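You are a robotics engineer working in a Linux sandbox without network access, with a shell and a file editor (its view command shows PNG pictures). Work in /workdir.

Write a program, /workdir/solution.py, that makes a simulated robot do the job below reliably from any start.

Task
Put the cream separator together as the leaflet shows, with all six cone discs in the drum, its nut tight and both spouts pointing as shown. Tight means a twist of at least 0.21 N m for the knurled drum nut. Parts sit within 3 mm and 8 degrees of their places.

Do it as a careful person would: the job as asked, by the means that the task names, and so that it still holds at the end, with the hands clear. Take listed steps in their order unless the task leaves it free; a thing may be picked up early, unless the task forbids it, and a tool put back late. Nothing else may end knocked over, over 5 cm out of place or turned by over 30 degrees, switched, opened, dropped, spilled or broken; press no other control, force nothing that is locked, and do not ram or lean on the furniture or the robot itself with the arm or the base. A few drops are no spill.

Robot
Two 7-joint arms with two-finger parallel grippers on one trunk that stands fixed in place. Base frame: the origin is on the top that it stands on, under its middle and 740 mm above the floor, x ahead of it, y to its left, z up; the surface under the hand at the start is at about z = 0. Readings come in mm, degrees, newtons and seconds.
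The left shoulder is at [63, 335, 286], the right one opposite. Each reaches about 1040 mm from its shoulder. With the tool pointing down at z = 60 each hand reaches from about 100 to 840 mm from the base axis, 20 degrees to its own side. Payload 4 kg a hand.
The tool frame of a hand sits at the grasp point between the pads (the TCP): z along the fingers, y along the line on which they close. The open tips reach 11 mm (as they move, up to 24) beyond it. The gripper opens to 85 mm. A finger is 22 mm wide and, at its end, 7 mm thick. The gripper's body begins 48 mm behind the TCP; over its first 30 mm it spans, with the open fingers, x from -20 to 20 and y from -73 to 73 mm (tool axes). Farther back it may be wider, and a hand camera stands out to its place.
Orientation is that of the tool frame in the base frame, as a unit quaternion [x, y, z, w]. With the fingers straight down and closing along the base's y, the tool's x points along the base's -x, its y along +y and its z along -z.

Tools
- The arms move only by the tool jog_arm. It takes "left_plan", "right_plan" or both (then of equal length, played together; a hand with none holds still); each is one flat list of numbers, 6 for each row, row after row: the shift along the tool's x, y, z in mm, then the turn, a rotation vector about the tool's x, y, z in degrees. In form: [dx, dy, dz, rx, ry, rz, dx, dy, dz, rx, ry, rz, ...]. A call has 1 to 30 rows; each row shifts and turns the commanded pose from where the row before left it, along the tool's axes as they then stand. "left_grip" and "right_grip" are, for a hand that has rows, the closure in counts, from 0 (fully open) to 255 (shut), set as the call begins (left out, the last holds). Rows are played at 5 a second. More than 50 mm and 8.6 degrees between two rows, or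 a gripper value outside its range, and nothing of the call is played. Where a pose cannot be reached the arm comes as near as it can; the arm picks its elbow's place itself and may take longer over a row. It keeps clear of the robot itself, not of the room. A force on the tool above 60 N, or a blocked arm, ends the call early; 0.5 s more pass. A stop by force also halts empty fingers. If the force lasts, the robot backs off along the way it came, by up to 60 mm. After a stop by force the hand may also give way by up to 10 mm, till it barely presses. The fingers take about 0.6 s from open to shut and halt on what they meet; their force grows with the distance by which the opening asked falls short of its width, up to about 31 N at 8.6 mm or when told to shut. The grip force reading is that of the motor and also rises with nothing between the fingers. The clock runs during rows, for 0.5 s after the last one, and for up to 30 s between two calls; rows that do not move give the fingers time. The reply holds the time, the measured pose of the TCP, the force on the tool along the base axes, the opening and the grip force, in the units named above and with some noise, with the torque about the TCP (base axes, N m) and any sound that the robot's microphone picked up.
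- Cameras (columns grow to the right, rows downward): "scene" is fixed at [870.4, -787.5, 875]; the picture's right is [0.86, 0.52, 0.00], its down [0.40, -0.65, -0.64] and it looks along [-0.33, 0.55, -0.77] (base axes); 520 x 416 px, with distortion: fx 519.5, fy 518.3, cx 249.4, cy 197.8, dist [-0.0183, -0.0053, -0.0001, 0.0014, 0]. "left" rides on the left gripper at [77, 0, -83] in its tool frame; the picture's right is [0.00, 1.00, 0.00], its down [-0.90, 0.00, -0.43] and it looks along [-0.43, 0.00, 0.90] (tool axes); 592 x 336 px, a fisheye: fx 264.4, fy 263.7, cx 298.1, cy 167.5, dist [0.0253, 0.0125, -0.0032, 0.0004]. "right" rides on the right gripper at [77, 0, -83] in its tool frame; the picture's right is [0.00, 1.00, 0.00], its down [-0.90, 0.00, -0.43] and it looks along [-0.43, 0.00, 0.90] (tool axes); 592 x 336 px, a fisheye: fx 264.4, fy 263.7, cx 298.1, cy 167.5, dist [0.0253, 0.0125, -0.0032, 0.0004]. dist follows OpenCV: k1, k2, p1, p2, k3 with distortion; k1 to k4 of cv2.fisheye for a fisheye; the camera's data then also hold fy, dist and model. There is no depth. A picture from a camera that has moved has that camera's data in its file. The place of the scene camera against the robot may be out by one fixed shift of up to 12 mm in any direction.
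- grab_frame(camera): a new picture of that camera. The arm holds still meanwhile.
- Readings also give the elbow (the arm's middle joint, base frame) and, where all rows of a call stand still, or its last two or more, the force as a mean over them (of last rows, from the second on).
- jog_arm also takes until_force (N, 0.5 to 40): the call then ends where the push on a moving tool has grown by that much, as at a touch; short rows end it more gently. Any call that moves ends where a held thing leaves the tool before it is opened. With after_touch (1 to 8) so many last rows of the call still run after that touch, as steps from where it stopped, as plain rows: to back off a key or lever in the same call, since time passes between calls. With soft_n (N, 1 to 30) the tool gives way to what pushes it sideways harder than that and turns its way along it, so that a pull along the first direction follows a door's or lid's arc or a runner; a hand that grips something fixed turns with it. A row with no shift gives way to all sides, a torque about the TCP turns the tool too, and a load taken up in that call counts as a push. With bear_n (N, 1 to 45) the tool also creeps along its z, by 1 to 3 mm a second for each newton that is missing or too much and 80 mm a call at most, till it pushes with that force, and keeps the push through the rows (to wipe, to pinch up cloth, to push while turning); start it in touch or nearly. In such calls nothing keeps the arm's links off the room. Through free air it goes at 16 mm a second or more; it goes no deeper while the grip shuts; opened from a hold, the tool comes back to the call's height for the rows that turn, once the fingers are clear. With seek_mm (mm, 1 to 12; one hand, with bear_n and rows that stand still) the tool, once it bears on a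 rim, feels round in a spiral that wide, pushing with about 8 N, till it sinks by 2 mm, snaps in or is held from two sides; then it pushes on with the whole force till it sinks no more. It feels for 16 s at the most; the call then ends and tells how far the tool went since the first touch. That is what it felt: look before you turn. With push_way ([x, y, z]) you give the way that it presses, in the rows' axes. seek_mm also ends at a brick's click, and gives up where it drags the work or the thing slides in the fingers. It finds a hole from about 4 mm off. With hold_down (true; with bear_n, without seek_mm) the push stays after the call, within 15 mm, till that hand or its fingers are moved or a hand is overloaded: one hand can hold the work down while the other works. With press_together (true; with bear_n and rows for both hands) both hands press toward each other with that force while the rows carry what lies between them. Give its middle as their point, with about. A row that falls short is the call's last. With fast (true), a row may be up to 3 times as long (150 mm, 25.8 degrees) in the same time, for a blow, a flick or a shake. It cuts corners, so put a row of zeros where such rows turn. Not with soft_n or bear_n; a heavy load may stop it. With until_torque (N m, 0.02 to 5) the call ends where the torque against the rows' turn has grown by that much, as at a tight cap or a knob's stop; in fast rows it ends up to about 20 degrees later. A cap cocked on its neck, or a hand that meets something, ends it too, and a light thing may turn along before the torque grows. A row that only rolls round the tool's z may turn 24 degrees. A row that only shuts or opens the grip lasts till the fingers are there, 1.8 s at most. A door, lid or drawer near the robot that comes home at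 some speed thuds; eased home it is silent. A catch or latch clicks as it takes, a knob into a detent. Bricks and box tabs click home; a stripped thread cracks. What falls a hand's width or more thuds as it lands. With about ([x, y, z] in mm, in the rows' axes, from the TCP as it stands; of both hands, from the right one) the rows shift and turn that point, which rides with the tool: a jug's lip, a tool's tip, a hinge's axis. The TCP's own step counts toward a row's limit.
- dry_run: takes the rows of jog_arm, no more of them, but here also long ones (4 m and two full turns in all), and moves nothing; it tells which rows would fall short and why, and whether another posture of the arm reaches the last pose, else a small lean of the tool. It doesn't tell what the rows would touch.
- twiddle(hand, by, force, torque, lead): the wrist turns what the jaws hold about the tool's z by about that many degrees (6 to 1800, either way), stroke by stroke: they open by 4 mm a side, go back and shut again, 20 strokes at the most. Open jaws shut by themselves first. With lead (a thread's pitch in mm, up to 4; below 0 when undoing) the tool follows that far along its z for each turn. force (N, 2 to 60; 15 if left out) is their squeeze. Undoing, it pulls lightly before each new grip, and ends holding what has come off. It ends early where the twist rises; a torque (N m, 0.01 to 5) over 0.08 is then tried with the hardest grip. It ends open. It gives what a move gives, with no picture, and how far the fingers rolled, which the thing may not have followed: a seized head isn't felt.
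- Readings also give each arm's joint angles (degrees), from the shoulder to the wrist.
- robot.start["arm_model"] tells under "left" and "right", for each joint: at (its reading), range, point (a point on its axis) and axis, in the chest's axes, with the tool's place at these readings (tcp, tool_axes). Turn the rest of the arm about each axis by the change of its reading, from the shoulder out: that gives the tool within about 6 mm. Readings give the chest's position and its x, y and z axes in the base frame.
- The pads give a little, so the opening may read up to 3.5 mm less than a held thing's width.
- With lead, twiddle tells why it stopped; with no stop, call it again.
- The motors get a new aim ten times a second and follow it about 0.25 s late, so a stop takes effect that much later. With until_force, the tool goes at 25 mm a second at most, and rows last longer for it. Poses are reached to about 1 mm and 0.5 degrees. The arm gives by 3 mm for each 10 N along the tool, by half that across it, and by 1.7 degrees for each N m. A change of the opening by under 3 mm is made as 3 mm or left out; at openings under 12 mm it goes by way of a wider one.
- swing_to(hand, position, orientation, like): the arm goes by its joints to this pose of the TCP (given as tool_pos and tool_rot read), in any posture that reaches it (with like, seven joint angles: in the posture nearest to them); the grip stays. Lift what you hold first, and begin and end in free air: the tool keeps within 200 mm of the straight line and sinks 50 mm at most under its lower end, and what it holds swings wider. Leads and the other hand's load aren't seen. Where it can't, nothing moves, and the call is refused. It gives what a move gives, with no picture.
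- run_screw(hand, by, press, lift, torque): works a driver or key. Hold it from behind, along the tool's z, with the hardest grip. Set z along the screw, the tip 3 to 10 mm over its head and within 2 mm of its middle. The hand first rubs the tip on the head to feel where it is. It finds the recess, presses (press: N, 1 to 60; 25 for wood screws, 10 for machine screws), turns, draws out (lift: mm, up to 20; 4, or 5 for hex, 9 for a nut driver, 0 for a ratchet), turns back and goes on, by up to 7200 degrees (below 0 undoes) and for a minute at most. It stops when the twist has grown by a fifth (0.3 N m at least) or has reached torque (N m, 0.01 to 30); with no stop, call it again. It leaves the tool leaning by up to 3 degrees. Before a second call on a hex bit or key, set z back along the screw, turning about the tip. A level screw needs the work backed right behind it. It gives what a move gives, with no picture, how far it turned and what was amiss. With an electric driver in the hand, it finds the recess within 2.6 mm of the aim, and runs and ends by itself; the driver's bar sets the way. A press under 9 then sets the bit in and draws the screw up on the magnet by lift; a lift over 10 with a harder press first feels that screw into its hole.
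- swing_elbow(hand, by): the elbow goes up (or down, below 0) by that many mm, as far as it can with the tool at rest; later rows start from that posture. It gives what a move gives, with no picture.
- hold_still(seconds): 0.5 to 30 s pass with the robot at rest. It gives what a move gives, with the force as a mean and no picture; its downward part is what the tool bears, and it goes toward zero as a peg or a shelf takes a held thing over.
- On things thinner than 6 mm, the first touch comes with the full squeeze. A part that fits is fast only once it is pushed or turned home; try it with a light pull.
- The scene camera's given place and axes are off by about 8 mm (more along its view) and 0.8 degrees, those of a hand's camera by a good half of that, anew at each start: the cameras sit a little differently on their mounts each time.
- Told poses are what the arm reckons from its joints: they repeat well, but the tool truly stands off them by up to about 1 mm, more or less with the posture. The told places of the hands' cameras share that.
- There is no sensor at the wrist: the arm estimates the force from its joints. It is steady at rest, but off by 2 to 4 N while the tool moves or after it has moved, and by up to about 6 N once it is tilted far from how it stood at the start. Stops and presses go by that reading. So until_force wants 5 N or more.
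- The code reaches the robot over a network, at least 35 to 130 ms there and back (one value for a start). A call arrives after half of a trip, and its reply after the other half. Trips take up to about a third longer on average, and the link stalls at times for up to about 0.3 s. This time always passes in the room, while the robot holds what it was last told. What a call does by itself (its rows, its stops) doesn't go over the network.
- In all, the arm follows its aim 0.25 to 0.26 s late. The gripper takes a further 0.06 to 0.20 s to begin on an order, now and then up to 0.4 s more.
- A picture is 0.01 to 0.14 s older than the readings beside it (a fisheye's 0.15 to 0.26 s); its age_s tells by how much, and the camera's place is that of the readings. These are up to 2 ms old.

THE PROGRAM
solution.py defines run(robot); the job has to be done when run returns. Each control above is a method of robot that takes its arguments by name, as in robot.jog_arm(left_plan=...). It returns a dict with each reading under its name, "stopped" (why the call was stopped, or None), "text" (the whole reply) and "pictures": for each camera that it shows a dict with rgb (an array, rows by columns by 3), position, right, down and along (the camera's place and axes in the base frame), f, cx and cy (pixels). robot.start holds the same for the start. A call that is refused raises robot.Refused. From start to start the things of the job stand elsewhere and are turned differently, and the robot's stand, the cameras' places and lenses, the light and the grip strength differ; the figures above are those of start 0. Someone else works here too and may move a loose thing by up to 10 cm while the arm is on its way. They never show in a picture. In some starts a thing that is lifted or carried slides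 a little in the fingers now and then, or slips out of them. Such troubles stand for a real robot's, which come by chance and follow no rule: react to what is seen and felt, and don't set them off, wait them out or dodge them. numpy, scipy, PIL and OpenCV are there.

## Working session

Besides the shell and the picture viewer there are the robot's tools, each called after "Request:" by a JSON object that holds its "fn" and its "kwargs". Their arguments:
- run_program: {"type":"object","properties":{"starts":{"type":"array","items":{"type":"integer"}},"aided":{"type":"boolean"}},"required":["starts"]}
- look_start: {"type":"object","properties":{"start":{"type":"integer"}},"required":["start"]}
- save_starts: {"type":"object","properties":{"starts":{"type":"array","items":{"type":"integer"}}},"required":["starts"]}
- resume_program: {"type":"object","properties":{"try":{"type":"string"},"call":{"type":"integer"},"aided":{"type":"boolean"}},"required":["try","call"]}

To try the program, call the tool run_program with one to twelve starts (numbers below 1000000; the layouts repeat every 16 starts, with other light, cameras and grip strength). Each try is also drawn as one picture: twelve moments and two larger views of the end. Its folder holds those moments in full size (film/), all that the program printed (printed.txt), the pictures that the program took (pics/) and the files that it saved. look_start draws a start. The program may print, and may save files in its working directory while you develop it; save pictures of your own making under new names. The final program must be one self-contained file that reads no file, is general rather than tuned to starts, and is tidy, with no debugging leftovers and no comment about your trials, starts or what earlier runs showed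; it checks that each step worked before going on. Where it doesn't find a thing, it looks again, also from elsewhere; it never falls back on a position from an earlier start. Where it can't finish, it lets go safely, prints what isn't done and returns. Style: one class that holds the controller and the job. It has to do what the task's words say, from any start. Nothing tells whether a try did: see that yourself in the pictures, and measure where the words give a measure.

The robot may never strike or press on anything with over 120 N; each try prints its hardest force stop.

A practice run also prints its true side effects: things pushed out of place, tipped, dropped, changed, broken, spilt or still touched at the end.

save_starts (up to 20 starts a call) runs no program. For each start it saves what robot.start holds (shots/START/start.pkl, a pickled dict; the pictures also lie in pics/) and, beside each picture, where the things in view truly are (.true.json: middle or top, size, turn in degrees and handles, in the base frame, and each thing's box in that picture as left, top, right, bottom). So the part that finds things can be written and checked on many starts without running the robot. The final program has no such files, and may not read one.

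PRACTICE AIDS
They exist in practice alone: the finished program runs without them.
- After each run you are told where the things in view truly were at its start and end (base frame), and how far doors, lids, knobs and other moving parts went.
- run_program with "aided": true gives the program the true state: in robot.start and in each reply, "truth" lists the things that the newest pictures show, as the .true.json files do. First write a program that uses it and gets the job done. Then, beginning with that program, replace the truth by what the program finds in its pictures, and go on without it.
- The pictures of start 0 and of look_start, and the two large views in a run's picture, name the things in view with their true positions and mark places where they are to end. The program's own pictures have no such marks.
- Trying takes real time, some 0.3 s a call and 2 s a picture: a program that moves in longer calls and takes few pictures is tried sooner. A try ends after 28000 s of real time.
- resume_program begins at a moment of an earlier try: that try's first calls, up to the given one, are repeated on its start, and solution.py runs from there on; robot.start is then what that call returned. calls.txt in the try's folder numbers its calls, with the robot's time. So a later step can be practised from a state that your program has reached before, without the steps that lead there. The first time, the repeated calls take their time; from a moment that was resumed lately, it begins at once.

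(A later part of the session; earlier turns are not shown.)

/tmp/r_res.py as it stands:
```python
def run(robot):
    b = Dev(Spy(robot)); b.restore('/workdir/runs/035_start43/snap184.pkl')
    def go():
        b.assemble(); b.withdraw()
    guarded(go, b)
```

```bash
cd /workdir/dev; sed -n 401,945p p5_job.py
```

```text
                yield on_machine

    def hunt(self, step, place):
        """Looks for a part that may lie anyhow, till it shows clearly or there is nowhere left."""
        pose, score = None, 0
        for spot in self.likely_spots(step, place):
            pose, score = best_of((pose, score), self.examine(step.kind, *spot))
            if score > CLEAR:
                break
        if score < SURE:
            raise LookupError(f'the {step.kind} is nowhere to be seen')
        return pose

    def retrieve(self, step):
        """Finds a lost part. One that fell onto its seat counts as let go there."""
        pose = self.hunt(step, self.lost.place)
        if self.lost.release and misfit(step, inverse(self.stand) @ pose) < step.proud + 10:
            self.released = self.lost.release
        else:
            self.things.insert(0, SimpleNamespace(kind=step.kind, pose=pose, fallen=True))
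        self.lost = None

    def calibrate_camera(self):
        """Views the stand at three turns of the wrist, which tells how the camera is mounted."""
        middle = outward(self.hand, self.stand[:3, 3])
        place = self.stand[:3, 3] - 25 * heading(middle) + 195 * Z
        views = []
        for turned in (-120, 0, 120):
            self.travel(shift(place) @ pointing_down(middle + turned))
            views.append(self.look())
        guess = nudged(views, SHAPES['stand'], self.stand, (), grid((10, 1), (10, 1), (0, 1)))
        mount, stand = calibrate(views, guess, self.mount[self.hand])
        score = min(refine([view], SHAPES['stand'], stand, [0.01] * 6, (), [2])[1] for view in views)
        if score < DOUBTFUL:
            self.park()
            raise RuntimeError('the stand is not where it was')
        self.mount[self.hand], self.stand = mount, stand
        return score

    def survey(self):
        """Finds the stand, calibrates both hand cameras on it, then finds all the rest."""
        self.stand, self.things = None, []
        for self.hand in HANDS:
            self.unfold()
        views = self.tour(TOURS[0])
        for hand in HANDS:
            self.mount[hand] = mount_from_pads([view for view in views if view.hand == hand])
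        for view in views:
            view.pose = view.tool @ self.mount[view.hand]
        self.stand = self.search(views, 'stand')
        for hand in HANDS:
            self.use(hand)
            self.calibrate_camera()
        for view in views:
            view.pose = view.tool @ self.mount[view.hand]
        for kind in FIXTURES[1:] + LOOSE_PARTS:
            pose = self.search(views, kind)
            for name, offset in ON_RACK if kind == 'full rack' else [(kind, np.eye(4))]:
                self.remember(name, pose @ offset)

    def locate(self, thing):
        """Measures a part from close by; tells how far it is from where it was thought to be."""
        views, shape, others = [self.look()], SHAPES[thing.kind], self.bodies(thing, BOARDS)
        turns = np.outer(range(-12, 13, 3) if thing.kind == 'crank' else [0], Z)
        reach = 5 if thing.fallen else 12
        guess = nudged(views, shape, thing.pose, others, grid((reach, 1), (reach, 1), (0, 1)), turns)
        if thing.fallen:
            pose, score = rated(views, shape, guess, FLAT, others)
        else:
            pose, score = best_fit(views, thing.kind, [guess], self.ground(), others)
            if 'spout' in thing.kind and score > SURE:
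                pose, score = aimed(views, thing.kind, pose, others)
        if score < (DOUBTFUL if thing.fallen else SURE):
            self.mislay(thing)
            raise RuntimeError(f'the {thing.kind} is no longer where it was')
        before, thing.pose = thing.pose, pose
        return gap(shape, before, pose)

    def mislay(self, thing):
        self.forget(thing)
        self.lose(thing.pose)

    def sight_machine(self, view, others):
        """Measures the stand, which is loose, and tells how well it shows."""
        whole = merged((shape, inverse(self.stand) @ pose) for shape, pose in self.machine())
        spread = (1, 1, 0.3, 0.02, 0.02, 0.5)
        fit = refine([view], whole, self.stand, spread, others, (3, 2))
        for extents, good in (([16], 0.42), ([110, 16], 0.33)):
            if fit[1] < good:
                guess = self.stand
                for extent in extents:
                    offsets = grid((extent, 1 + extent // 100), (extent, 1 + extent // 100), (0, 1))
                    guess = nudged([view], whole, guess, others, offsets, np.outer(range(-9, 10, 3), Z))
                fit = best_of(fit, refine([view], whole, guess, (2, 2, *spread[2:5], 4), others, (3, 2, 2)))
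        if fit[1] < 0.3:
            raise RuntimeError('the stand is not where it was')
        self.stand = fit[0]
        return fit[1]

    def sight_load(self, view, swivel):
        """Measures how the part sits between the fingers, and tells how well it shows."""
        kind, others = self.load.kind, self.bodies(without=BOARDS)
        pads = view.tool @ shift(0, 0, tip_reach(self.load.grip.width) - 5)
        shape, before = SHAPES[kind], view.tool @ self.load.held
        spread = (2, 1, 1, min(swivel, 1), swivel, min(swivel, 1))
        pose, score = refine([view], shape, before, spread, others, (4, 2, 2), pads)
        if score < 0.45:
            guess = nudged([view], shape, before, others, grid((14, 1), (0, 1), (14, 1)) @ pads[:3, :3].T,
                           np.outer(np.linspace(-8, 8, 13) * swivel, pads[:3, 1]))
            slid = refine([view], shape, guess, spread, others, (3, 2, 2), pads)
            if slid[1] > score + 0.04:
                pose, score = slid
        if score < 0.28:
            raise RuntimeError(f'the {kind} does not show between the fingers')
        if 'spout' in kind:
            turned, shown = aimed([view], kind, pose, others)
            pose = turned if shown > SURE else pose
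        self.load.held = inverse(view.tool) @ pose
        return score

    def sight_seated(self, step, height=0):
        """Measures a part that was let go at its seat; where it doesn't show, looks from elsewhere."""
        shape, spread = SHAPES[step.kind], (1, 1, 2, 2, 2, 4)
        for turned in (None, -50, 50):
            if turned is None and norm((self.tool() - self.stand)[:2, 3]) < 150:
                view = self.look()
            else:
                yaw = outward(self.hand, self.stand[:3, 3]) + (turned or 0)
                view = self.view_from(self.hand, shift(self.stand[:3, 3]) @ pointing_down(yaw))
            self.sight_machine(view, [(shape, raised(self.stand @ step.seat, height))])
            seat, others = raised(self.stand @ step.seat, height), self.machine()
            pose, score = refine([view], shape, seat, spread, others, (4, 3, 2), seat)
            if score < 0.48:
                guess = nudged([view], shape, raised(seat, 3), others, grid((3, 1), (3, 1), (10, 1)),
                               grid((8, 2), (8, 2), (0, 1)))
                pose, score = best_of((pose, score), refine([view], shape, guess, spread, others, (3, 2, 2), guess))
            if 'spout' in step.kind and score > 0.4:
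                pose, score = aimed([view], step.kind, pose, others)
            if score > 0.4:
                return pose
        self.lose(self.stand, self.released)
        raise RuntimeError(f'the {step.kind} does not show in its place')

    # ------------------------------------------------------------------ picking up

    def way_in(self, step):
        return self.stand[:3, :3] @ step.way

    def seat_for(self, step, held, yaw, before=0):
        """The tool's pose that puts a part held like this on its seat, or so far before it."""
        tool = self.stand @ step.seat @ inverse(held)
        if step.round:
            tool = turn(Z * (yaw - bearing(tool[:3, 0])), self.stand[:3, 3]) @ tool
        return shift(-self.way_in(step) * before) @ tool

    def yaw_at_stand(self, hand, step, grip, held, heights):
        """The wrist's yaw that suits a part held like this best at the stand, and its merit."""
        middle, points, options = outward(hand, self.stand[:3, 3]), hand_points(grip.width), []
        if not grip.to_seat:
            return NO_WAY, middle
        top = max(apply(pose, skin_of(shape))[:, 2].max() for shape, pose in self.machine()[-2:])
        over = max(step.entry, (top - step.seat[2, 3]) * -step.way[2]) + 22
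        for turned in range(-135, 136, 15) if step.round else [0]:
            poses = [self.seat_for(step, held, middle + turned, before) for before in (0, over)]
            spare = min(min(slack(hand, pose), headroom(heights, pose, points), 10) for pose in poses)
            options.append((spare - abs(turned) / 60 if spare >= 0 else NO_WAY, middle + turned))
        return max(options)

    def plan(self, step, thing):
        """The hand, the grasp and the fingers' opening that suit a part best."""
        posts = [(SHAPES[other.kind], other.pose) for other in self.things if other.kind in POSTS
                 and norm((other.pose - thing.pose)[:2, 3]) > 8]
        around = self.bodies(thing, POSTS) + posts
        maps = [height_map(around, margin) for margin in (2, 6, 12)]
        beside_stand = height_map(around[len(self.machine()):], 6)
        skin, best, at_stand = apply(thing.pose, skin_of(SHAPES[thing.kind])), None, {}
        options = [*grasps(step), *(rescue_grasps(step.kind, thing.pose) if thing.fallen else ())]
        for hand, play, (grip, grasp, way, awkward) in itertools.product(HANDS, (18, 9), options):
            tool, up, wide = thing.pose @ grasp, thing.pose[:3, :3] @ way, min(grip.width + play, 85.3)
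            if up[2] < 0.2 or tool[2, 2] > -0.2 or slack(hand, tool) < 0:
                continue
            points = np.vstack([hand_points(wide), hand_points(grip.width)])
            above = shift(up * max((skin @ up).max() + 22 - (apply(tool, points) @ up).min(), 32)) @ tool
            ease = min(min(slack(hand, pose), headroom(maps[0], np.eye(4), arm_points(hand, pose)) / 2)
                       for pose in (tool, above))
            room = sum(min(headroom(heights, tool, points) + grip.press, headroom(heights, above, points)) > 0.5
                       for heights in maps)
            if ease < 0 or not room:
                continue
            held = inverse(grasp)
            key = (hand, grip.to_seat, *(held[:, 2:] if step.round else held).round(2).ravel())
            if key not in at_stand:
                at_stand[key] = self.yaw_at_stand(hand, step, grip, held, beside_stand)[0]
            yaw, steep = bearing(tool[:3, 0]), max(angle_between(tool[:3, 2], -Z) - 40, 0)
            repeats = sum(old.hand == hand and abs(wrap(old.yaw - yaw)) < 25 for old in self.tried)
            merit = (at_stand[key] + min(ease, 10) + 8 * room + play / 2 - 0.7 * awkward - 3 * repeats - steep / 4
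                     - abs(wrap(yaw - outward(hand, tool[:3, 3]))) / 40 - strain(hand, tool) / 8
                     + 0.5 * (hand == self.hand))
            if merit > (best.merit if best else -np.inf):
                best = SimpleNamespace(merit=merit, hand=hand, grip=grip, grasp=grasp, wide=wide, yaw=yaw,
                                       direct=at_stand[key] > NO_WAY, back=inverse(tool) @ above)
        return best

    def ways_to_drag(self, thing):
        """Fingertips' poses on a part and ways from there, each with how crowded it is at the end."""
        shape, middle, points = SHAPES[thing.kind], middle_of(thing.kind, thing.pose), hand_points(0)
        skin, top = apply(thing.pose, skin_of(shape)[::3]), height_map([(shape, thing.pose)], 4)
        bare, near, far = (height_map(self.bodies(thing), margin) for margin in (0, 4, 40))
        lowest = min(headroom(bare, np.eye(4), skin), 0) - 3
        for hand, direction, lean in itertools.product(HANDS, range(0, 360, 20), (0, 15, 30)):
            way = heading(direction)
            tool = shift(middle) @ turn(np.cross(Z, way) * lean) @ pointing_down(outward(hand, middle))
            tool = raised(tool, -headroom(top, tool, points))
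            if all(slack(hand, step @ tool) > 0 and headroom(near, step @ tool, points) > -2
                   and headroom(bare, step, skin) > lowest
                   for step in (shift(way * length) for length in range(0, DRAG + 1, 10))):
                outlying = norm((middle + DRAG * way - (500, -100, 0)) * (1, 0.3, 0)) / 8
                yield far[cells_of(skin + DRAG * way)].mean() + outlying + lean / 5, hand, tool, way

    def drag(self, thing):
        """Draws a part that no hand can take toward the open table."""
        heights = apply(thing.pose, skin_of(SHAPES[thing.kind]))[:, 2]
        ways = sorted(self.ways_to_drag(thing), key=lambda option: option[0])
        if ways and heights.min() < 40:
            _, hand, tool, way = ways[0]
            self.use(hand)
            self.travel(raised(tool, 12), 0)
            self.push(raised(tool, -6), -Z, 6)
            self.bear_down(4, rows_along([shift(way * length) @ self.tool() for length in range(0, DRAG + 1, 5)]))
            self.move(raised(self.tool(), heights.max() + 50 - self.tool()[2, 3]), step=25)

    def approach(self, step):
        """Brings a hand before the part and measures it; gives the part and the plan for it."""
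        thing = self.known(step.kind)
        for _ in range(3):
            plan = self.plan(step, thing)
            if plan is None:
                if thing.fallen:
                    self.drag(thing)
                self.mislay(thing)
                break
            self.tried.append(plan)
            self.use(plan.hand)
            self.travel(thing.pose @ plan.grasp @ plan.back, plan.wide)
            if self.locate(thing) < 5:
                return thing, plan
        raise RuntimeError(f'no hand can take the {step.kind} as it lies')

    def pick(self, step):
        thing, plan = self.approach(step)
        tool, by_rescue = thing.pose @ plan.grasp, plan.grip not in step.grips
        above, way = tool @ plan.back, unit(tool[:3, :3] @ plan.back[:3, 3])
        self.move(above, step=20)
        if self.push(tool, -way, 10) > 4:
            self.move(above, step=20)
            raise RuntimeError(f'the fingers met something over the {step.kind}')
        self.settle(tool)
        if step.kind == 'sealing ring':
            self.pinch_lightly(55.6)
        else:
            self.set_fingers(0)
        if not self.holds(plan.grip):
            self.set_fingers(plan.wide)
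            self.move(above, step=20)
            raise RuntimeError(f'the fingers did not close on the {step.kind}')
        self.forget(thing)
        self.load = SimpleNamespace(kind=step.kind, grip=plan.grip, source=thing, corrections=0, places=[],
                                    held=inverse(self.tool()) @ thing.pose, back=plan.back)
        if step.kind == 'sealing ring':
            self.lift_ring(step)
        lifted = shift(32 * (way if thing.fallen and not by_rescue else Z)) @ self.tool()
        if not self.move(lifted, step=16) or not self.holds(plan.grip):
            raise RuntimeError(f'the {step.kind} did not come up')
        if by_rescue:
            self.sight_load(self.look(), 4)

    def pinch_lightly(self, opening):
        """Closes on soft rubber again and again, till the motor only just feels it."""
        for _ in range(14):
            forces = []
            for _ in range(3):
                self.set_fingers(opening)
                forces.append(self.state[f'{self.hand}_finger_force'])
            if 0.25 < np.mean(forces) < 0.8:
                return
            opening += 0.33 * np.sign(np.mean(forces) - 0.5)
            self.set_fingers(opening + 5)

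    def lift_ring(self, step):
        """Lifts the ring a little; if it has slid down the pads, it is put back for a new grip."""
        low, shape = self.tool(), SHAPES[step.kind]
        self.move(raised(low, 16))
        view, others = self.look(), self.bodies(without=BOARDS)
        wanted = view.tool @ self.load.held
        guess = nudged([view], shape, raised(wanted, -8), others, grid((3, 1), (3, 1), (9, 1)))
        pose, score = refine([view], shape, guess, (2, 2, 2, 2, 2, 0.1), others, (3, 2, 2))
        sunk = (wanted - pose)[2, 3]
        if score > 0.35 and sunk < 3.5 and tilt_of(inverse(wanted) @ pose) < 8:
            return
        self.move(raised(low, np.clip(sunk + 4, 0, 16)), step=8, rest=1)
        self.things.insert(0, self.load.source)
        self.let_go()
        self.move(raised(low, 35))
        raise RuntimeError('the sealing ring slid in the fingers')

    # ------------------------------------------------------------------ putting on

    def line_up(self, step, aside):
        """Brings the load just before its guide; gives the tool's pose with the load seated.

        aside: an offset across the way in, along the camera's view and square to it.
        """
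        beside_stand = height_map(self.bodies()[len(self.machine()):], 4)
        merit, yaw = self.yaw_at_stand(self.hand, step, self.load.grip, self.load.held, beside_stand)
        if merit == NO_WAY:
            self.set_down(step)
            raise RuntimeError(f'the {step.kind} needs another grip')

        def ready(before=step.entry + 7):
            tool = self.seat_for(step, self.load.held, yaw, before)
            square = unit(np.cross(self.way_in(step), (tool @ MOUNT)[:3, 2]))
            return shift(aside[0] * np.cross(square, self.way_in(step)) + aside[1] * square) @ tool

        if np.abs(ready() - self.tool()).max() > 6:
            self.travel(shift(-self.way_in(step) * 8) @ ready())
        for _ in range(4):
            before, view = ready(), self.look()
            self.sight_load(view, self.load.grip.swivel)
            self.sight_machine(view, [(SHAPES[step.kind], view.tool @ self.load.held)])
            self.settle(ready())
            if gap([KNUCKLE], before, ready()) < 2.5:
                break
        return ready(0)

    def put_on(self, step):
        """Lines the load up and slides it home, again if it catches; then lets go of it."""
        way = self.way_in(step)
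        for aside in SECOND_AIMS * (2 if step.kind == 'tap' else 1):
            seated = self.line_up(step, aside)
            goal = shift(-way * (step.drop or -1.5)) @ seated
            short = self.push(goal, way, 5 if step.kind == 'crank' else 7)
            if not self.holds(self.load.grip):
                raise RuntimeError(f'the {step.kind} left the fingers')
            if step.kind == 'drum bottom' and 7 < short < 14:
                short = self.find_socket(goal)
            if short < step.proud + 5:
                self.released = SimpleNamespace(load=self.load, hand=self.hand, tool=self.tool())
                self.let_go()
                self.move(self.drawn_back(step, self.tool()), step=25, rest=1)
                return
            self.move(shift(-way * (step.entry + 7)) @ seated, step=10, rest=1)
        raise RuntimeError(f'the {step.kind} does not go home')

    def drawn_back(self, step, tool):
        """The tool's pose with the open fingers clear of a part that they have put on."""
        return tool @ shift(0, 0, -45) if step.kind == 'crank' else raised(tool, 45)

    def find_socket(self, goal):
        """Turns the drum bottom on the spindle till its square socket drops over it."""
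        axis, start = self.stand[:3, 3], self.tool()
        sense = max((1, -1), key=lambda s: slack(self.hand, turn(Z * s * 90, axis) @ start))
        for _ in range(10):
            tool = self.tool()
            self.bear_down(5, rows_along([turn(Z * sense * 2 * k, axis) @ tool for k in range(6)]))
            if (self.tool() - goal)[2, 3] < 8:
                break
        return self.push(raised(self.tool(), (goal - self.tool())[2, 3]), -Z, 7)

    def tighten(self, step):
        """Takes the nut squarely, runs it down in long strokes and tightens it to the torque."""
        grip, square, *_ = next(grasps(step))
        wide, advance = grip.width + 12, NUT_PITCH * NUT_STROKE / 360

        def hold(hand, height, turned=NUT_STROKE / 2):
            return self.seat_for(step, inverse(square), outward(hand, self.stand[:3, 3]) + turned, height + 2)

        self.use(max(HANDS, key=lambda hand: min(slack(hand, hold(hand, 45)), 5) + (hand == self.hand)))
        self.travel(hold(self.hand, 45), wide)
        proud = min((self.sight_seated(step, step.proud) - step.seat)[2, 3], step.proud)
        self.move(hold(self.hand, 45), hold(self.hand, proud), step=15, rest=1, opening=wide)
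        for height in np.arange(proud, 0.3, -advance):
            self.settle(hold(self.hand, height))
            self.set_fingers(0)
            turning = self.bear_down(4, rolls(NUT_STROKE), until_torque=0.5)
            self.set_fingers(wide)
            if not turning:
                break
            self.play(rolls(-NUT_STROKE))
        stops = 0
        for _ in range(5):
            self.settle(hold(self.hand, 0, 40))
            self.state = self.robot.twiddle(hand=self.hand, by=360, lead=NUT_PITCH, torque=NUT_TORQUE)
            stops += 'rose to the torque' in (self.state['stopped'] or '')
            if stops == 2:
                self.move(raised(self.tool(), 45), rest=1)
                return
        raise RuntimeError('the drum nut does not come tight')

    def correct(self, step, pose):
        """Presses down or rights a part that lies askew, or takes it off again by the same grip."""
        load, tool, way = self.released.load, self.released.tool, self.way_in(step)
        point, opening = Z * load.grip.tips, min(load.grip.width + 12, 85.3)
        tool = shift(apply(pose, point) - apply(tool @ load.held, point)) @ tool
        load.corrections += 1
        self.use(self.released.hand)
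        if gap([KNUCKLE], self.tool(), self.drawn_back(step, tool)) > 30:
            self.travel(self.drawn_back(step, tool))
        self.move(self.drawn_back(step, tool), opening=load.grip.width - 8 if step.drop else opening)
        self.push(tool, tool[:3, 2], 7)
        if not step.drop:
            self.set_fingers(0)
        if step.kind == 'tap':
            self.push(shift(apply(self.stand @ step.seat, point) - apply(pose, point)) @ tool, way, 7)
        if step.drop or step.kind == 'tap' or not self.holds(load.grip):
            self.set_fingers(opening)
            self.move(self.drawn_back(step, self.tool()), step=25, rest=1)
            return
        load.held = inverse(self.tool()) @ pose
        self.load, self.released = load, None
        self.move(shift(-way * (step.entry + 7)) @ self.tool(), step=10, rest=1)

    def clear_places(self, kind, rest, margin):
        """For each place on the bare table, the nearest to the stand first, a part's poses there."""
        skin, heights = apply(rest, skin_of(SHAPES[kind])[::5]), height_map(self.bodies(), margin)
        places = grid((200, 25), (525, 25), (0, 1)) + (500, -100, 0)
        for place in sorted(places, key=lambda p: norm(p - self.stand[:3, 3] + 60 * X)):
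            poses = [shift(place) @ turn(Z * yaw) for yaw in range(0, 360, 20)]
            poses = [pose @ rest for pose in poses if not heights[cells_of(apply(pose, skin))].any()]
            if poses and all(norm(place[:2] - old) > 70 for old in self.load.places):
                yield poses

    def place_for_load(self, step, for_good):
        """A pose for the load on a clear patch of the table, from which it can be put on if possible."""
        hand, held, heights = self.hand, self.load.held, height_map(self.bodies(), 8)
        points = hand_points(min(self.load.grip.width + 12, 85.3))

        def ease(pose):
            tool = pose @ inverse(held)
            twist = abs(wrap(bearing(tool[:3, 0]) - outward(hand, tool[:3, 3]))) + 12 * strain(hand, tool)
            poses = tool, tool @ self.load.back
            room = min(*(headroom(heights, pose, points) + 1 for pose in poses),
                       headroom(heights, np.eye(4), arm_points(hand, tool)))
            return min(*(slack(hand, pose) for pose in (*poses, raised(tool, 60))), 100 * room, 10) - twist / 60

        for rest, meant in ways_to_leave(self.load):
            margins = (30, 14) if meant else (45, 25)
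            places = itertools.chain(*(itertools.islice(self.clear_places(step.kind, rest, margin), 120)
                                       for margin in margins))
            poses = (pose for pose in (max(poses, key=ease) for poses in places) if ease(pose) > 0)
            for pose in itertools.islice(poses, 40):
                if for_good or not meant:
                    return pose
                plan = self.plan(step, SimpleNamespace(kind=step.kind, pose=pose, fallen=is_tipped(pose)))
                if plan and plan.direct:
                    return pose
        raise LookupError(f'there is no room to put the {step.kind} down')

    def set_down(self, step, for_good=False):
        pose, load = self.place_for_load(step, for_good), self.load
        load.places.append(pose[:2, 3])
        self.travel(raised(pose @ inverse(load.held), 20))
        self.push(raised(pose @ inverse(load.held), -8), -Z, 6)
        self.let_go()
        self.remember(step.kind, pose)
        self.things.insert(0, self.things.pop())
        self.move(self.tool() @ load.back, step=20, rest=1)
        if is_tipped(pose) and not for_good:
            self.mislay(self.things[0])
            self.move(raised(self.tool(), 70))

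    def let_go(self):
        self.set_fingers(min(self.load.grip.width + 12, 85.3))
        self.load = None

    # ------------------------------------------------------------------ the steps

    def fit(self, step):
        """Does one step of the leaflet, or what is left of it, and checks it."""
        if self.lost:
            self.retrieve(step)
        if not self.released:
            if not self.load:
                self.pick(step)
            self.put_on(step)
        if step.proud:
            self.tighten(step)
        pose = self.sight_seated(step)
        if misfit(step, inverse(self.stand) @ pose) > step.leeway + self.released.load.corrections / 3:
            if not step.proud:
                self.correct(step, pose)
            raise RuntimeError(f'the {step.kind} was not quite in its place')
        self.released, self.tried = None, []
        self.fitted.append(step)

    def recover(self, attempt):
        """After a mishap: frees the fingers of a lost load; now and then, doubts how a part lies."""
        step, load, tool = LEAFLET[min(len(self.fitted), len(LEAFLET) - 1)], self.load, self.tool()
        thing = None if load or self.released or self.lost else self.known(step.kind)
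        if load and not self.holds(load.grip):
            seated = self.seat_for(step, load.held, bearing(tool[:3, 0]))
            release = SimpleNamespace(load=load, hand=self.hand, tool=seated)
            self.lose(tool @ load.held, release if load.grip.to_seat and slack(self.hand, seated) > 0 else None)
            self.let_go()
            self.move(within_reach(self.hand, self.drawn_back(step, tool), 12), step=25, rest=1)
        elif thing and self.tried and attempt % (2 if thing.fallen else 4) == 0:
            self.mislay(thing)
        self.use(self.hand)

    def persist(self, action, tries):
        """Does something, and begins it anew after each mishap."""
        for attempt in range(tries):
            try:
                if attempt:
                    self.recover(attempt)
                return action()
            except (RuntimeError, self.robot.Refused) as trouble:
                print(f'Trying again: {trouble}.')
        raise LookupError('this step failed too often')

    def withdraw(self):
        """Puts down what is still held, and takes both hands away from the machine."""
        if self.load:
            self.set_down(LEAFLET[len(self.fitted)], for_good=True)
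        self.park()

    def assemble(self):
        for step in LEAFLET[len(self.fitted):]:
            self.persist(functools.partial(self.fit, step), 20 if step.kind == 'sealing ring' else 14)

    def run(self):
        try:
            self.persist(self.survey, 3)
            self.assemble()
        except LookupError as trouble:
            print(f'Giving up: {trouble}.')
        try:
            self.persist(self.withdraw, 3)
        except LookupError as trouble:
            print(f'The hands are not clear: {trouble}.')
        undone = [step.kind for step in LEAFLET[len(self.fitted):]]
        print(f'Not fitted: {", ".join(undone)}.' if undone else 'The separator is put together.')


def run(robot):
    Assembler(robot).run()
```

```bash
cd /workdir/dev; cat x_debug.py e21.py r_all.py e22.py; cat lg.sh lh.sh res.sh r_res.py
```

```text
import pickle, time as _time, traceback, sys
np.set_printoptions(suppress=True, linewidth=200, precision=2)
def fmt(p): return f'{p[:3,3].round(1)} z{(p[:3,2][:2]*57.3).round(1)} yaw {bearing(p[:3,0]):.1f}'
class Spy:
    """counts calls, logs the unusual lines of replies"""
    def __init__(s, robot, n=0): s.r, s.n, s.start, s.Refused = robot, n, robot.start, robot.Refused; s.truth = {}; s.last = robot.start
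    def __getattr__(s, name):
        def call(**kw):
            try: L = getattr(s.r, name)(**kw)
            finally: s.n += 1
            s.last = L
            extra = [l for l in L['text'].split('\n') if l and not l.startswith(('left_', 'right_', 'chest', 'time', 'truth', 'hardest', 'stops so')) and 'joints allow' not in l]
            if extra and name != 'grab_frame': print(f'   ![{s.n}]', ' | '.join(extra).replace('the force on the tool changed by as much as was asked; the commanded pose now lies on the row\'s line, as far along as the tool got', 'touch')[:420])
            return L
        return call
_best_fit = best_fit
def best_fit(views, kind, *a):
    p, sc = _best_fit(views, kind, *a); print(f'  fit {kind} {sc:.2f}', fmt(p)); return p, sc
_fit_anyhow = fit_anyhow
def fit_anyhow(views, kind, place, extent, *a):
    p, sc = _fit_anyhow(views, kind, place, extent, *a); print(f'  anyhow e{extent} {sc:.2f}', middle_of(kind, p).round(), f'tilt {tilt_of(p):.0f}', flush=True); return p, sc
class Dev(Assembler):
    tag = ''
    def look(s):
        v = super().look(); L = s.robot.last; hand = s.hand
        s.pname = f'p{s.robot.n:04d}_{hand[0]}_{s.tag}'.replace(' ', '_')
        pickle.dump(dict(pic=L['pictures'][hand], hand=hand, truth=L.get('truth'), read={k: x for k, x in s.state.items() if k not in ('pictures', 'truth')}, world=s.world()), open(s.pname + '.pkl', 'wb'))
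        return v
    def world(s): return {k: x for k, x in vars(s).items() if k not in ('robot', 'state', 'view', 'fitted')} | {'count': len(s.fitted)}
    def snap(s, name):
        pickle.dump(s.world(), open(f'snap{s.robot.n}.pkl', 'wb')); print(f'== snap {s.robot.n} t={s.state["time"]} cpu={_time.process_time():.0f} {name}', flush=True)
    def restore(s, f):
        vars(s).update(pickle.load(open(f, 'rb'))); s.tried = []; s.lost = getattr(s, 'lost', None); [vars(t).setdefault('fallen', False) for t in s.things]; s.fitted = LEAFLET[:s.count]; s.robot.n = int(f.split('snap')[-1][:-4])
    def show(s, tag=''):
        L = s.state; h = s.hand
        print(f'  {tag} {h[0]} pos', L[h + '_tool_pos'], 'open', L[h + '_opening'], L[h + '_finger_force'], 'q', [int(x) for x in L[h + '_joint angles']], 'elb', round(L[h + '_elbow'][2] - elbow_for(h, s.tool(h))[0][2]), 'n', s.robot.n)
    def tru(s, name, near=None):
        T = [t for t in s.robot.last.get('truth') or [] if name in t['name'] and (name != 'float' or t['name'] == name)]
        if near is not None: T = sorted(T, key=lambda t: np.linalg.norm(np.array(t['centre']) - near))[:1]
        return [f"T{t['centre']} y{t['yaw']} t{t['tilt']} z{t['foot_top_z']}" for t in T]
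    def calibrate_camera(s):
        r = super().calibrate_camera(); d = inverse(MOUNT) @ s.mount[s.hand]; print(f'  cal {s.hand} {r:.2f}', d[:3, 3], rotation_vector(d), fmt(s.stand), s.tru('stand')); return r
    def survey(s): s.tag = 'survey'; super().survey(); s.snap('survey')
    def plan(s, step, thing):
        p = super().plan(step, thing); print(*((f'  plan {p.hand} merit {p.merit:.1f} wide {p.wide:.0f} grip {p.grip.width}/{p.grip.tips} lean {angle_between(p.grasp[:3,2], -Z):.0f}', fmt(thing.pose @ p.grasp)) if p else ['  NO PLAN'])); return p
    def locate(s, thing):
        try: r = super().locate(thing); print(f'  moved {r:.1f}', end=''); return r
        finally: print('  loc', s.pname, s.tru(thing.kind, thing.pose[:3, 3]))
    def pick(s, step): super().pick(step); s.show('picked')
    def unfold(s): s.show('unfold'); super().unfold(); s.show('unfolded')
    def sight_load(s, view, sw):
        a = s.load.held; r = super().sight_load(view, sw); d = s.load.held @ inverse(a)
        print(f'  held {r:.2f} d', (s.load.held - a)[:3, 3].round(1), rotation_vector(d).round(1), 'open', s.opening(), s.pname, s.tru(s.load.kind, s.tool()[:3, 3]), (view.tool @ s.load.held)[:3, 3].round(1)); return r
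    def sight_machine(s, view, others):
        b = s.stand; r = super().sight_machine(view, others); print(f'  stand {r:.2f} d', (s.stand - b)[:3, 3].round(1), f'yaw {bearing(s.stand[:3,0]):.1f}', s.tru('stand')); return r
    def push(s, goal, way, force):
        r = super().push(goal, way, force); print(f'  push short {r:.1f} off', (s.tool() - goal)[:3, 3].round(1), 'F', s.state[s.hand + '_force'], 'n', s.robot.n); return r
    def lift_ring(s, step):
        o = s.opening()
        try: super().lift_ring(step)
        finally: print('  ring', o, s.opening(), s.pname, s.tru('ring'))
    def sight_seated(s, step, height=0):
        r = super().sight_seated(step, height); seat = s.stand @ step.seat
        print(f'  check {LAST[0]:.2f}', fmt(inverse(seat) @ r), f'misfit {misfit(step, inverse(s.stand) @ r):.1f}', s.pname, s.tru(step.kind, seat[:3, 3] + 8 * Z)); return r
    def drag(s, thing): print('  DRAG', len(list(s.ways_to_drag(thing)))); super().drag(thing); s.show('dragged')
    def set_fingers(s, o):
        super().set_fingers(o)
        if o == 0 and s.tag != 'drum nut': print('  shut', s.opening())
    def set_down(s, step, for_good=False): print('  SET DOWN'); super().set_down(step, for_good)
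    def place_for_load(s, step, for_good):
        p = super().place_for_load(step, for_good); print('  place', fmt(p), f'tilt {tilt_of(p):.0f} tool', fmt(p @ inverse(s.load.held))); return p
    def hunt(s, step, place):
        print('  HUNT', place.round()); p = super().hunt(step, place); print('  found', fmt(p), f'tilt {tilt_of(p):.0f}', s.tru(step.kind, p[:3, 3])); return p
    def fit(s, step):
        s.tag = step.kind; print('--', len(s.fitted), step.kind); super().fit(step); s.snap(step.kind)
    def recover(s, attempt):
        s.show('trouble'); print('   ', s.tru(s.tag, s.tool()[:3, 3])); s.snap('trouble'); super().recover(attempt)
LAST = [0]; _refine = refine
def refine(*a):
    r = _refine(*a); LAST[0] = r[1]; return r
def guarded(f, b):
    out = sys.stdout; sys.stdout = open('log.txt', 'w'); msg = 'finished'
    try: f()
    except Exception as e: traceback.print_exc(file=sys.stdout); msg = repr(e)[:200]; b.snap('error')
    sys.stdout.close(); sys.stdout = out
    print(len(b.fitted), 'fitted;', msg, '; t', b.state['time'], [l.strip().split(': ')[-1][4:50] for l in open('log.txt') if l.startswith(('Trying', 'Giving'))])
class Dropper(Dev):
    plan_drop = None
    def drop(s, why):
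        s.plan_drop = None; s.play([np.zeros(6)] * 5, min(s.opening() + 14, 85.3))
        print('  DROP', why, s.load.kind, (s.tool() @ s.load.held)[:3, 3].round()); raise RuntimeError('the part was dropped on purpose')
    def move(s, *goals, **o):
        d = s.plan_drop
        if d and s.load and d[0] == 'carry' and o.get('step') == 49:
            super().move(*goals[:max(1, int(np.ceil(d[1] * len(goals))))], **o); s.drop('carry')
        if d and s.load and d[0] == 'lower' and o.get('until_force') and s.load.grip.to_seat and norm((goals[0] - s.stand)[:2, 3]) < 120 and s.tool()[2, 3] > 60:
            a = s.tool(); super().move(shift((goals[0] - a)[:3, 3] * d[1] * 0.4 + s.rng.normal(0, 1.2, 3)) @ a, step=5); s.drop('lower')
        return super().move(*goals, **o)
    def fit(s, step):
        if s.current is not step:
            s.current = step; s.plan_drop = ('carry', s.rng.uniform(0.1, 1.0)) if s.rng.uniform() < 0.65 else ('lower', s.rng.uniform())
        super().fit(step)
    def assemble(s):
        try: super().assemble()
        except LookupError as e:
            if s.current.kind != 'crank' or s.load: raise
            print('Giving up: crank skipped', e); del LEAFLET[0]; s.lost = s.released = None; super().assemble()
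def run(robot):
    b = Dropper(Spy(robot)); b.current = None
    b.rng = np.random.default_rng(int(abs(robot.start['right_joint angles'][0] * 1000 + robot.start['pictures']['scene']['f'] * 100)))
    LEAFLET[:] = [LEAFLET[k] for k in SUBSETS[int(b.rng.integers(len(SUBSETS)))]]
    guarded(b.run, b)
SUBSETS = [(0, 1, 2, 3, 4, 5, 9, 10), (11, 12, 13, 14, 15, 16)]
def run(robot):
    b = Dev(Spy(robot)); guarded(b.run, b)
def run(robot):
    b = Dev(Spy(robot))
    print({h: [j['range'] for j in robot.start['arm_model'][h]['joints']] if 'joints' in robot.start['arm_model'][h] else list(robot.start['arm_model'][h]) for h in HANDS[:1]})
    def pose(hand, theta, roll, pitch, back):
        return shift(430, 0, 400) @ turn(-Y * pitch) @ turn(-X * SIDE[hand] * theta / 2) @ pointing_down(0) @ turn(Z * roll * SIDE[hand]) @ shift(0, 0, -back)
    def show(t):
        h = b.hand; e, w = elbow_for(h, b.tool()); f = (w - e) @ b.tool()[:3, :3]
        print(t, h[0], [int(x) for x in b.state[h + '_joint angles']], f'sag {b.sag():.0f} tw {bearing(f):.0f} bend {angle_between(f, Z):.0f}', b.state[h + '_force'])
    for b.hand in HANDS: b.unfold()
    for theta, rolls_, pitch in ((180, (0, 90), 0), (180, (-90, 0), 0), (130, (90, 0), 0), (90, (-90, 0), 0), (90, (90, 0), 50)):
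        print('--', theta, rolls_, pitch)
        for b.hand, roll in zip(HANDS, rolls_):
            g = pose(b.hand, theta, roll, pitch, 70)
            b.move(raised(PARKED[b.hand], 100), g, step=49, rest=1, opening=60); show('far')
            if b.sag() > 20: b.state = b.robot.swing_elbow(hand=b.hand, by=b.sag()); show('  up')
        for b.hand, roll in zip(HANDS, rolls_):
            g = pose(b.hand, theta, roll, pitch, 17); b.move(g, step=10, rest=1); show(f'near {norm((b.tool() - g)[:3, 3]):.1f}')
        b.robot.grab_frame(camera='scene')
        for b.hand, roll in zip(HANDS, rolls_):
            b.move(pose(b.hand, theta, roll, pitch, 90), raised(PARKED[b.hand], 100), step=49, rest=1); show('back')
            if b.sag() > 20: b.state = b.robot.swing_elbow(hand=b.hand, by=b.sag())
#!/bin/bash
# lg.sh RUN PATTERN [max lines] : the log of those steps
awk -v p="$2" '/^-- /{on=($0 ~ p)} on' /workdir/runs/$1/log.txt | sed 's/  */ /g; s/\[ /[/g; s/ \]/]/g; s/\.0\([],]\)/\1/g' | grep -v "^ stand 0\.[5-9]\|^== snap.*trouble" | cut -c1-${4:-230} | head -${3:-40}
#!/bin/bash
# lh.sh RUN PATTERN [first] [count] : the rescue story of those steps
./lg.sh $1 "$2" 1000 400 | grep -v "unfold\|^ fit\|^ push\|^ moved\|^ \[\]\|anyhow\|^--\|^ picked\|^ trouble\|SET DOWN\|HUNT\|^ shut\|^ stand\|^Trying again: the part was\|another grip" | sed "s/p0[0-9]*_[lr]_[a-z_]*//; s/merit //; s/ wide [0-9]*//; s/\.[0-9]\b//g; s/ yaw / y/g; s/\[\.\]//" | tail -n +${3:-1} | head -${4:-30} | cut -c1-170
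#!/bin/bash
# res.sh RUN SNAP : build a resume program
cd /workdir/dev; sed "s#SNAP#/workdir/runs/$1/snap$2.pkl#" r_res.py > /tmp/r_res.py; ./build.sh x_debug.py /tmp/r_res.py
def run(robot):
    b = Dev(Spy(robot)); b.restore('SNAP')
    def go():
        b.assemble(); b.withdraw()
    guarded(go, b)
```

```bash
cd /workdir/dev; cat t28.py t24.py mock.py mock2.py pv.py lab.py; ls ../runs | tail -30; df -h /workdir | tail -1
```

```text
"""on-machine fits: own score and support of the covered edges"""
exec(open('/workdir/dev/pv.py').read().split("if __name__")[0])
from multiprocessing import Pool
def triples():
    out=[]
    for run in sorted(glob.glob('/workdir/runs/04[13]_start*')):
        fs=sorted(glob.glob(run+'/p0*.pkl')); keep=[]
        for f in fs:
            d=pickle.load(open(f,'rb')); w=d['world']
            if w.get('lost') is None: continue
            p=np.array(d['read'][d['hand']+'_tool_pos'])
            kind=f.split('/')[-1][8:-4].replace('_',' ')
            if norm((p-w['stand'][:3,3])[:2])<(3 if kind!='crank' else 0) and p[2]>200: keep.append((f,kind,w['count']))
        for i in range(0,len(keep)-2,3):
            if len({k[1:] for k in keep[i:i+3]})==1: out.append(keep[i:i+3])
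    return out
def covered(views,shape,pose,others):
    S=[]
    for v in views:
        for o,p in others:
            if norm((p-pose)[:2,3])>150: continue
            e=edges_near(v,o,p,1,[b for b in others if b[1] is not p])
            if e: S.append(e.strength.max(1)[hidden(e.points,v.pose[:3,3],[(shape,pose)])])
    S=np.concatenate(S) if S else np.zeros(0)
    return len(S),S.mean() if len(S) else 0
def one(t):
    vs=[pload(f) for f,_,_ in t]; b=vs[0][1]; views=[v for v,_ in vs]; kind,count=t[0][1:]
    sub=(0,1,2,3,4,5,9,10) if kind in [s.kind for s in LEAFLET[:11]] else range(11,17)
    L=[LEAFLET[k] for k in sub]
    if L[count].kind!=kind: L=L[1:]
    b.fitted=L[:count]; step=L[count]
    seat=raised(b.stand@step.seat,step.proud); level=apply(seat,skin_of(SHAPES[kind]))[:,2].min(); others=b.bodies(without=BOARDS)
    pose,score=_fit_anyhow(views,kind,middle_of(kind,seat),36,[np.full(MAP_SIZE,level),b.heap()],others)
    n=sum(len(traced(v,SHAPES[kind],pose,others)[0]) for v in views); c=covered(views,SHAPES[kind],pose,others)
    T=[x for x in views[0].truth or [] if kind in x['name'] and (kind!='float' or x['name']==kind) and x['centre'][2]>100]
    pickle.dump((t,pose,score,L[:count]),open('/tmp/om_'+t[0][0].split('/')[-2]+t[0][0].split('/')[-1],'wb'))
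    return f"{t[0][0].split('/')[-2][-2:]} {t[0][0].split('/')[-1][1:5]} {kind[:10]:10} {count} sc {score:.2f} n {n} cov {c[0]} {c[1]:.2f} misfit {misfit(step,inverse(b.stand)@pose):.0f} truth {[int(x['centre'][2]) for x in T]}"
if __name__=='__main__':
    T=triples(); T=[t for i,t in enumerate(T) if sum(u[0][1:]==t[0][1:] and u[0][0].split('/')[-2]==t[0][0].split('/')[-2] for u in T[:i])<2]
    with Pool(2) as P:
        for r in P.imap(one,T): print(r,flush=True)
"""offline: plans for fallen parts at random places"""
import time
exec(open('/workdir/dev/pv.py').read().split("if __name__")[0])
from multiprocessing import Pool
CASES=[('drum bottom',108),('drum bottom',30),('sealing ring',0),('cone disc',0),('cone disc',126),('cone disc',180),('drum hood',126),('drum hood',90),('drum hood',180),('drum nut',90),
 ('skim milk spout',90),('skim milk spout',180),('cream spout',90),('cream spout',180),('float chamber',90),('float chamber',180),('float',134),('milk tank',61),('milk tank',180),('tap',85),('crank',-90)]
def one(a):
    kind,tilt,seed=a; rng=np.random.default_rng(seed); s=[0,1,2,3,5,7,9,11,12,15][seed%10]
    b=Assembler(SimpleNamespace(start={})); b.stand,b.things=pickle.load(open(f'world{s}.pkl','rb'))
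    for t in b.things: t.fallen=False
    for st in LEAFLET:
        th=b.known(st.kind); b.forget(th)
        if st.kind==kind: break
        b.fitted.append(st)
    H=height_map(b.bodies(without=BOARDS),2); G=b.ground(); skin=skin_of(SHAPES[kind])
    while 1:
        f=rng.uniform(0,1); p=th.pose[:3,3]*f+b.stand[:3,3]*(1-f)+rng.normal(0,35,3); p[2]=0
        pose=shift(p)@turn(Z*rng.uniform(0,360))@turn(X*tilt)@shift(-middle_of(kind,np.eye(4)))
        pose=raised(pose,-headroom(G,pose,skin))
        if headroom(H,pose,skin)>-0.1: break
    t0=time.time(); th=SimpleNamespace(kind=kind,pose=pose,fallen=True); b.things.append(th); p=b.plan(st,th)
    if not p: return f'NONE(d{np.linalg.norm((pose-b.stand)[:2,3]):.0f} drag{len(list(b.ways_to_drag(th)))})'
    b.forget(th); b.hand=p.hand; b.load=SimpleNamespace(kind=kind,grip=p.grip,held=inverse(p.grasp),back=p.back,places=[])
    r=f"s{strain(p.hand,pose@p.grasp):.0f}w{angle_between((pose@p.grasp)[:3,2],-Z):.0f}/l{angle_between(p.grasp[:3,2],-Z):.0f}"
    if p.direct: return r+'>seat'+f' {time.time()-t0:.0f}s'
    try: q=b.place_for_load(st,False); r+=f'>{tilt_of(q):.0f}w{angle_between((q@p.grasp)[:3,2],-Z):.0f}'
    except LookupError: r+='>NOROOM'
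    return r+f' {time.time()-t0:.0f}s'
if __name__=='__main__':
    N=int(sys.argv[1]); C=[c for c in CASES if len(sys.argv)<3 or any(w in c[0] for w in sys.argv[2:])]
    with Pool(2) as P:
        for c in C: print(c[0][:11],c[1],' | '.join(P.map(one,[(*c,k) for k in range(N)],1)),flush=True)
"""kinematic stand-in: catches crashes only"""
import sys, os, pickle, glob, numpy as np
from scipy.spatial.transform import Rotation
G={}; exec(compile(open('/workdir/solution.py').read(),'solution.py','exec'),G)
S=int(sys.argv[1]); stand,things=pickle.load(open(f'/workdir/dev/world{S}.pkl','rb'))
class Mock:
    Refused=type('Refused',(Exception,),{})
    def __init__(s,d):
        s.s=pickle.load(open('/workdir/shots/4/start.pkl','rb')); s.pic={h:pickle.load(open(f'{d}/{h[0]}_over0.pkl','rb'))['pic'] for h in('left','right')}
        s.s.update(stopped=None,text=''); s.start=dict(s.s); s.rows=0
    def pose(s,h):
        p=G['shift'](s.s[h+'_tool_pos']); p[:3,:3]=Rotation.from_quat(s.s[h+'_tool_rot']).as_matrix(); return p
    def jog_arm(s,**k):
        for h in('left','right'):
            if h+'_plan' in k:
                p=s.pose(h); R=np.reshape(k[h+'_plan'],(-1,6)); assert len(R)<=30
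                for r in R:
                    assert np.linalg.norm(r[:3])<=50 and (np.linalg.norm(r[3:])<=8.6 or np.linalg.norm(r[3:5])<1e-6 and abs(r[5])<=24),r
                    p=p@G['motion'](r)
                    if G['slack'](h,p)<-2: print('SLACK',h,round(G['slack'](h,p)),p[:3,3].round())
                s.s[h+'_tool_pos']=list(p[:3,3]); s.s[h+'_tool_rot']=Rotation.from_matrix(p[:3,:3]).as_quat(); s.s['time']+=.2*len(R)+.6
                if h+'_grip' in k: s.s[h+'_opening']=85.3-.3345*k[h+'_grip'] if k[h+'_grip']<255 else W[0]; s.s[h+'_finger_force']=.5
        return dict(s.s,stopped=None)
    def grab_frame(s,camera):
        P=dict(s.pic[camera]); c=s.pose(camera)@G['MOUNT']; P.update(position=c[:3,3],right=c[:3,0],down=c[:3,1],along=c[:3,2],rgb=np.full_like(P['rgb'],128))
        return dict(s.s,pictures={camera:P})
    def swing_elbow(s, **k): return s.jog_arm(**{k["hand"] + "_plan": [0] * 6})
    def swing_to(s,hand,position,orientation,**k): s.s[hand+'_tool_pos']=position; s.s[hand+'_tool_rot']=orientation; s.s[hand+'_elbow']=[0,0,900]; return dict(s.s)
    def twiddle(s,**k): return dict(s.s,stopped='rose to the torque',**{'fingers rolled':3})
    def __getattr__(s,n): return lambda **k: dict(s.s)
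W=[0]; _plan=G['Assembler'].plan
def plan(s,st,th):
    p=_plan(s,st,th)
    if p and not s.load: W[0]=p.grip.width
    return p
G['Assembler'].plan=plan; G['aimed']=lambda v,k,p,o:(p,.6)
B=[]; A=G['Assembler']; init=A.__init__
A.__init__=lambda s,r:(init(s,r),B.append(s))[0]
G['mount_from_pads']=lambda v:G['MOUNT']; G['slide']=lambda v,sh,p,o,*a,**k:-np.linalg.norm(o,axis=1)
G['nudged']=lambda v,sh,p,*a,**k:G['raised'](p,8) if len(a[1])==7*7*19 else p
G['refine']=lambda v,sh,p,*a,**k:(p,.6); G['calibrate']=lambda v,st,m:(m,st)
G['candidates']=lambda l,sh,*a,**k:[stand if sh is G['SHAPES']['stand'] else [t.pose for t in things if G['SHAPES'][t.kind] is sh or t.kind=='rack' and sh is G['SHAPES']['full rack']][0]]
G['other_attitudes']=lambda v,k,g,o:[g]
os.makedirs('/tmp/mock',exist_ok=True); os.chdir('/tmp/mock'); G['run'](Mock('/workdir/runs/006_start4'))
"""mock with faked hunts: catches crashes in the recovery"""
src=open('/workdir/dev/mock.py').read().split("os.makedirs")[0]; exec(src)
rng=np.random.default_rng(int(sys.argv[2]))
def fake(views,kind,place,extent,supports,others):
    if extent==36: return G['shift'](0,0,0),0.1
    if extent==18:
        t=rng.choice([x for x in G['TILTS_AT_REST'].get(kind,(0,90,180)) if x>=0]); 
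        LASTP[:]=[G['resting'](kind,G['shift'](rng.uniform(380,420),stand[1,3]+rng.uniform(20,60),0)@G['turn'](G['Z']*rng.uniform(0,360))@G['turn'](G['X']*(t if kind not in SEEN else 90*(kind=='crank')+85*(kind=='tap'))))]; SEEN.add(kind)
    return LASTP[0],0.7
LASTP=[]; SEEN=set(); G['_fit_anyhow']=fake
cand=G['candidates']; G['candidates']=lambda l,sh,a,f,n=8: cand(l,sh) if n==8 else [np.eye(4)]
G['SUBSETS'][:]=[G['SUBSETS'][int(sys.argv[2])%2]]
os.makedirs('/tmp/mock',exist_ok=True); os.chdir('/tmp/mock'); G['run'](Mock('/workdir/runs/006_start4'))
"""pv.py run n1 n2 ...: saved pictures with the program's belief at that time (before the fit)"""
import sys, glob, pickle, os
exec(''.join(open('/workdir/dev/'+f).read() for f in ('p1_geom.py','p2_shapes.py','p3_vision.py','p3b_search.py','p3c_fallen.py','p4_arm.py','p5_job.py','x_debug.py')))
from prof import pack
def pload(f, mounts=None):
    d=pickle.load(open(f,'rb')); b=Dev.__new__(Dev); vars(b).update(d['world']); h=d['hand']; b.state=d['read']; b.fitted=LEAFLET[:b.count]
    tool=told_pose(d['pic'])@inverse(MOUNT); tool[:3,3]=d['read'][h+'_tool_pos']
    v=make_view(d['pic'],tool@(mounts or b.mount)[h],tool,d['read'][h+'_opening']); v.rgb=d['pic']['rgb']; v.name=os.path.basename(f)[:-4]; v.hand=h; v.truth=d['truth']
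    return v,b
def draw(v,bodies,crop=(148,20,448,320),s=2.1,cols=None):
    im=cv2.resize(v.rgb[crop[1]:crop[3],crop[0]:crop[2]],None,fx=s,fy=s,interpolation=cv2.INTER_CUBIC)
    for i,(sh,p) in enumerate(bodies):
        px=traced(v,sh,p,[b for j,b in enumerate(bodies) if j!=i and b[0][0].size<150])[1]
        for u in ((px-crop[:2]+0.5)*s-0.5): cv2.circle(im,tuple(np.round(u*8).astype(int)),7,(cols[i] if cols else (0,255,0)),-1,cv2.LINE_AA,3)
    cv2.putText(im,v.name,(2,14),0,0.5,(0,0,255),2); return im
def belief(v,b):
    B=b.bodies(); c=[(0,255,0)]*len(B)
    if b.load: B.append((SHAPES[b.load.kind],v.tool@b.load.held)); c.append((0,255,255))
    return B,c
def find(run,n): return glob.glob(f'/workdir/runs/{run}/p{int(n):04d}_*.pkl')[0]
def survey_of(run):
    """the first tour's views with calibrated mounts, and the world after the survey"""
    snaps=sorted(glob.glob(f'/workdir/runs/{run}/snap*.pkl'),key=lambda f:int(f.split('snap')[-1][:-4]))
    b=Assembler(SimpleNamespace(start={})); vars(b).update(pickle.load(open(snaps[0],'rb'))); b.fitted=[]
    return [pload(f,b.mount)[0] for f in sorted(glob.glob(f'/workdir/runs/{run}/p*.pkl'))[:7]],b
if __name__=='__main__':
    run=sys.argv[1]; ims=[]; full='full' in sys.argv; raw='raw' in sys.argv
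    for a in sys.argv[2:]:
        if a in('full','raw'): continue
        if ':' in a: run,a=a.split(':')
        v,b=pload(find(run,a)); B,c=belief(v,b)
        ims.append(draw(v,[] if raw else B,cols=c,**(dict(crop=(0,0,592,336),s=1.06) if full else {})))
    pack(ims,'/workdir/v/a.png')
import pickle, glob, os, sys, numpy as np, cv2
exec(''.join(open(os.path.join(os.path.dirname(os.path.abspath(__file__)), f)).read() for f in ('p1_geom.py', 'p2_shapes.py', 'p3_vision.py', 'p3b_search.py','p3c_fallen.py', 'p4_arm.py')))
from prof import pack
from cam import save
def lview(f, mount=MOUNT):
    d = pickle.load(open(f, 'rb')); h = d.get('hand') or {'l': 'left', 'r': 'right'}[os.path.basename(f)[0]]
    tool = told_pose(d['pic']) @ inverse(MOUNT); tool[:3, 3] = d['read'][h + '_tool_pos']
    v = make_view(d['pic'], tool @ mount, tool, d['read'][h + '_opening']); v.rgb = d['pic']['rgb']; v.name = os.path.basename(f)[:-4]; v.truth = d.get('truth'); v.hand = h
    return v
def overlay(v, bodies, s=3, pad=15, others=(), size=None, text=''):
    px = [traced(v, sh, p, others)[1] for sh, p in bodies]; px = np.vstack(px)
    if not len(px): return np.zeros((50, 50, 3), np.uint8)
    lo = np.maximum(px.min(0).astype(int) - pad, 0); hi = np.minimum(px.max(0).astype(int) + pad, v.rgb.shape[1::-1])
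    if size: s = size / max(hi - lo)
    im = cv2.resize(v.rgb[lo[1]:hi[1], lo[0]:hi[0]], None, fx=s, fy=s, interpolation=cv2.INTER_CUBIC)
    for u in ((px - lo + 0.5) * s - 0.5): cv2.circle(im, tuple(np.round(u * 8).astype(int)), 8, (0, 255, 0), -1, cv2.LINE_AA, 3)
    cv2.putText(im, text or getattr(v, 'name', ''), (2, 12), 0, 0.45, (0, 0, 255), 1)
    return im
def at(x, y, z, yaw=0): return shift(x, y, z) @ turn(Z * yaw)
def fmt(p): return f'{p[:3,3].round(2)} tilt {tilt_of(p):.1f} yaw {bearing(p[:3,0]):.1f}'
037_start62
037_start63
038_start52
039_start64
039_start65
039_start66
039_start67
039_start69
039_start70
039_start76
039_start79
040_start4
041_start80
041_start81
041_start82
041_start83
042_start80
043_start84
043_start85
043_start86
043_start87
043_start88
043_start89
043_start90
043_start91
043_start92
043_start93
043_start94
043_start95
044_start4
/dev/vda        252G  6.8G   75G   9% /
```

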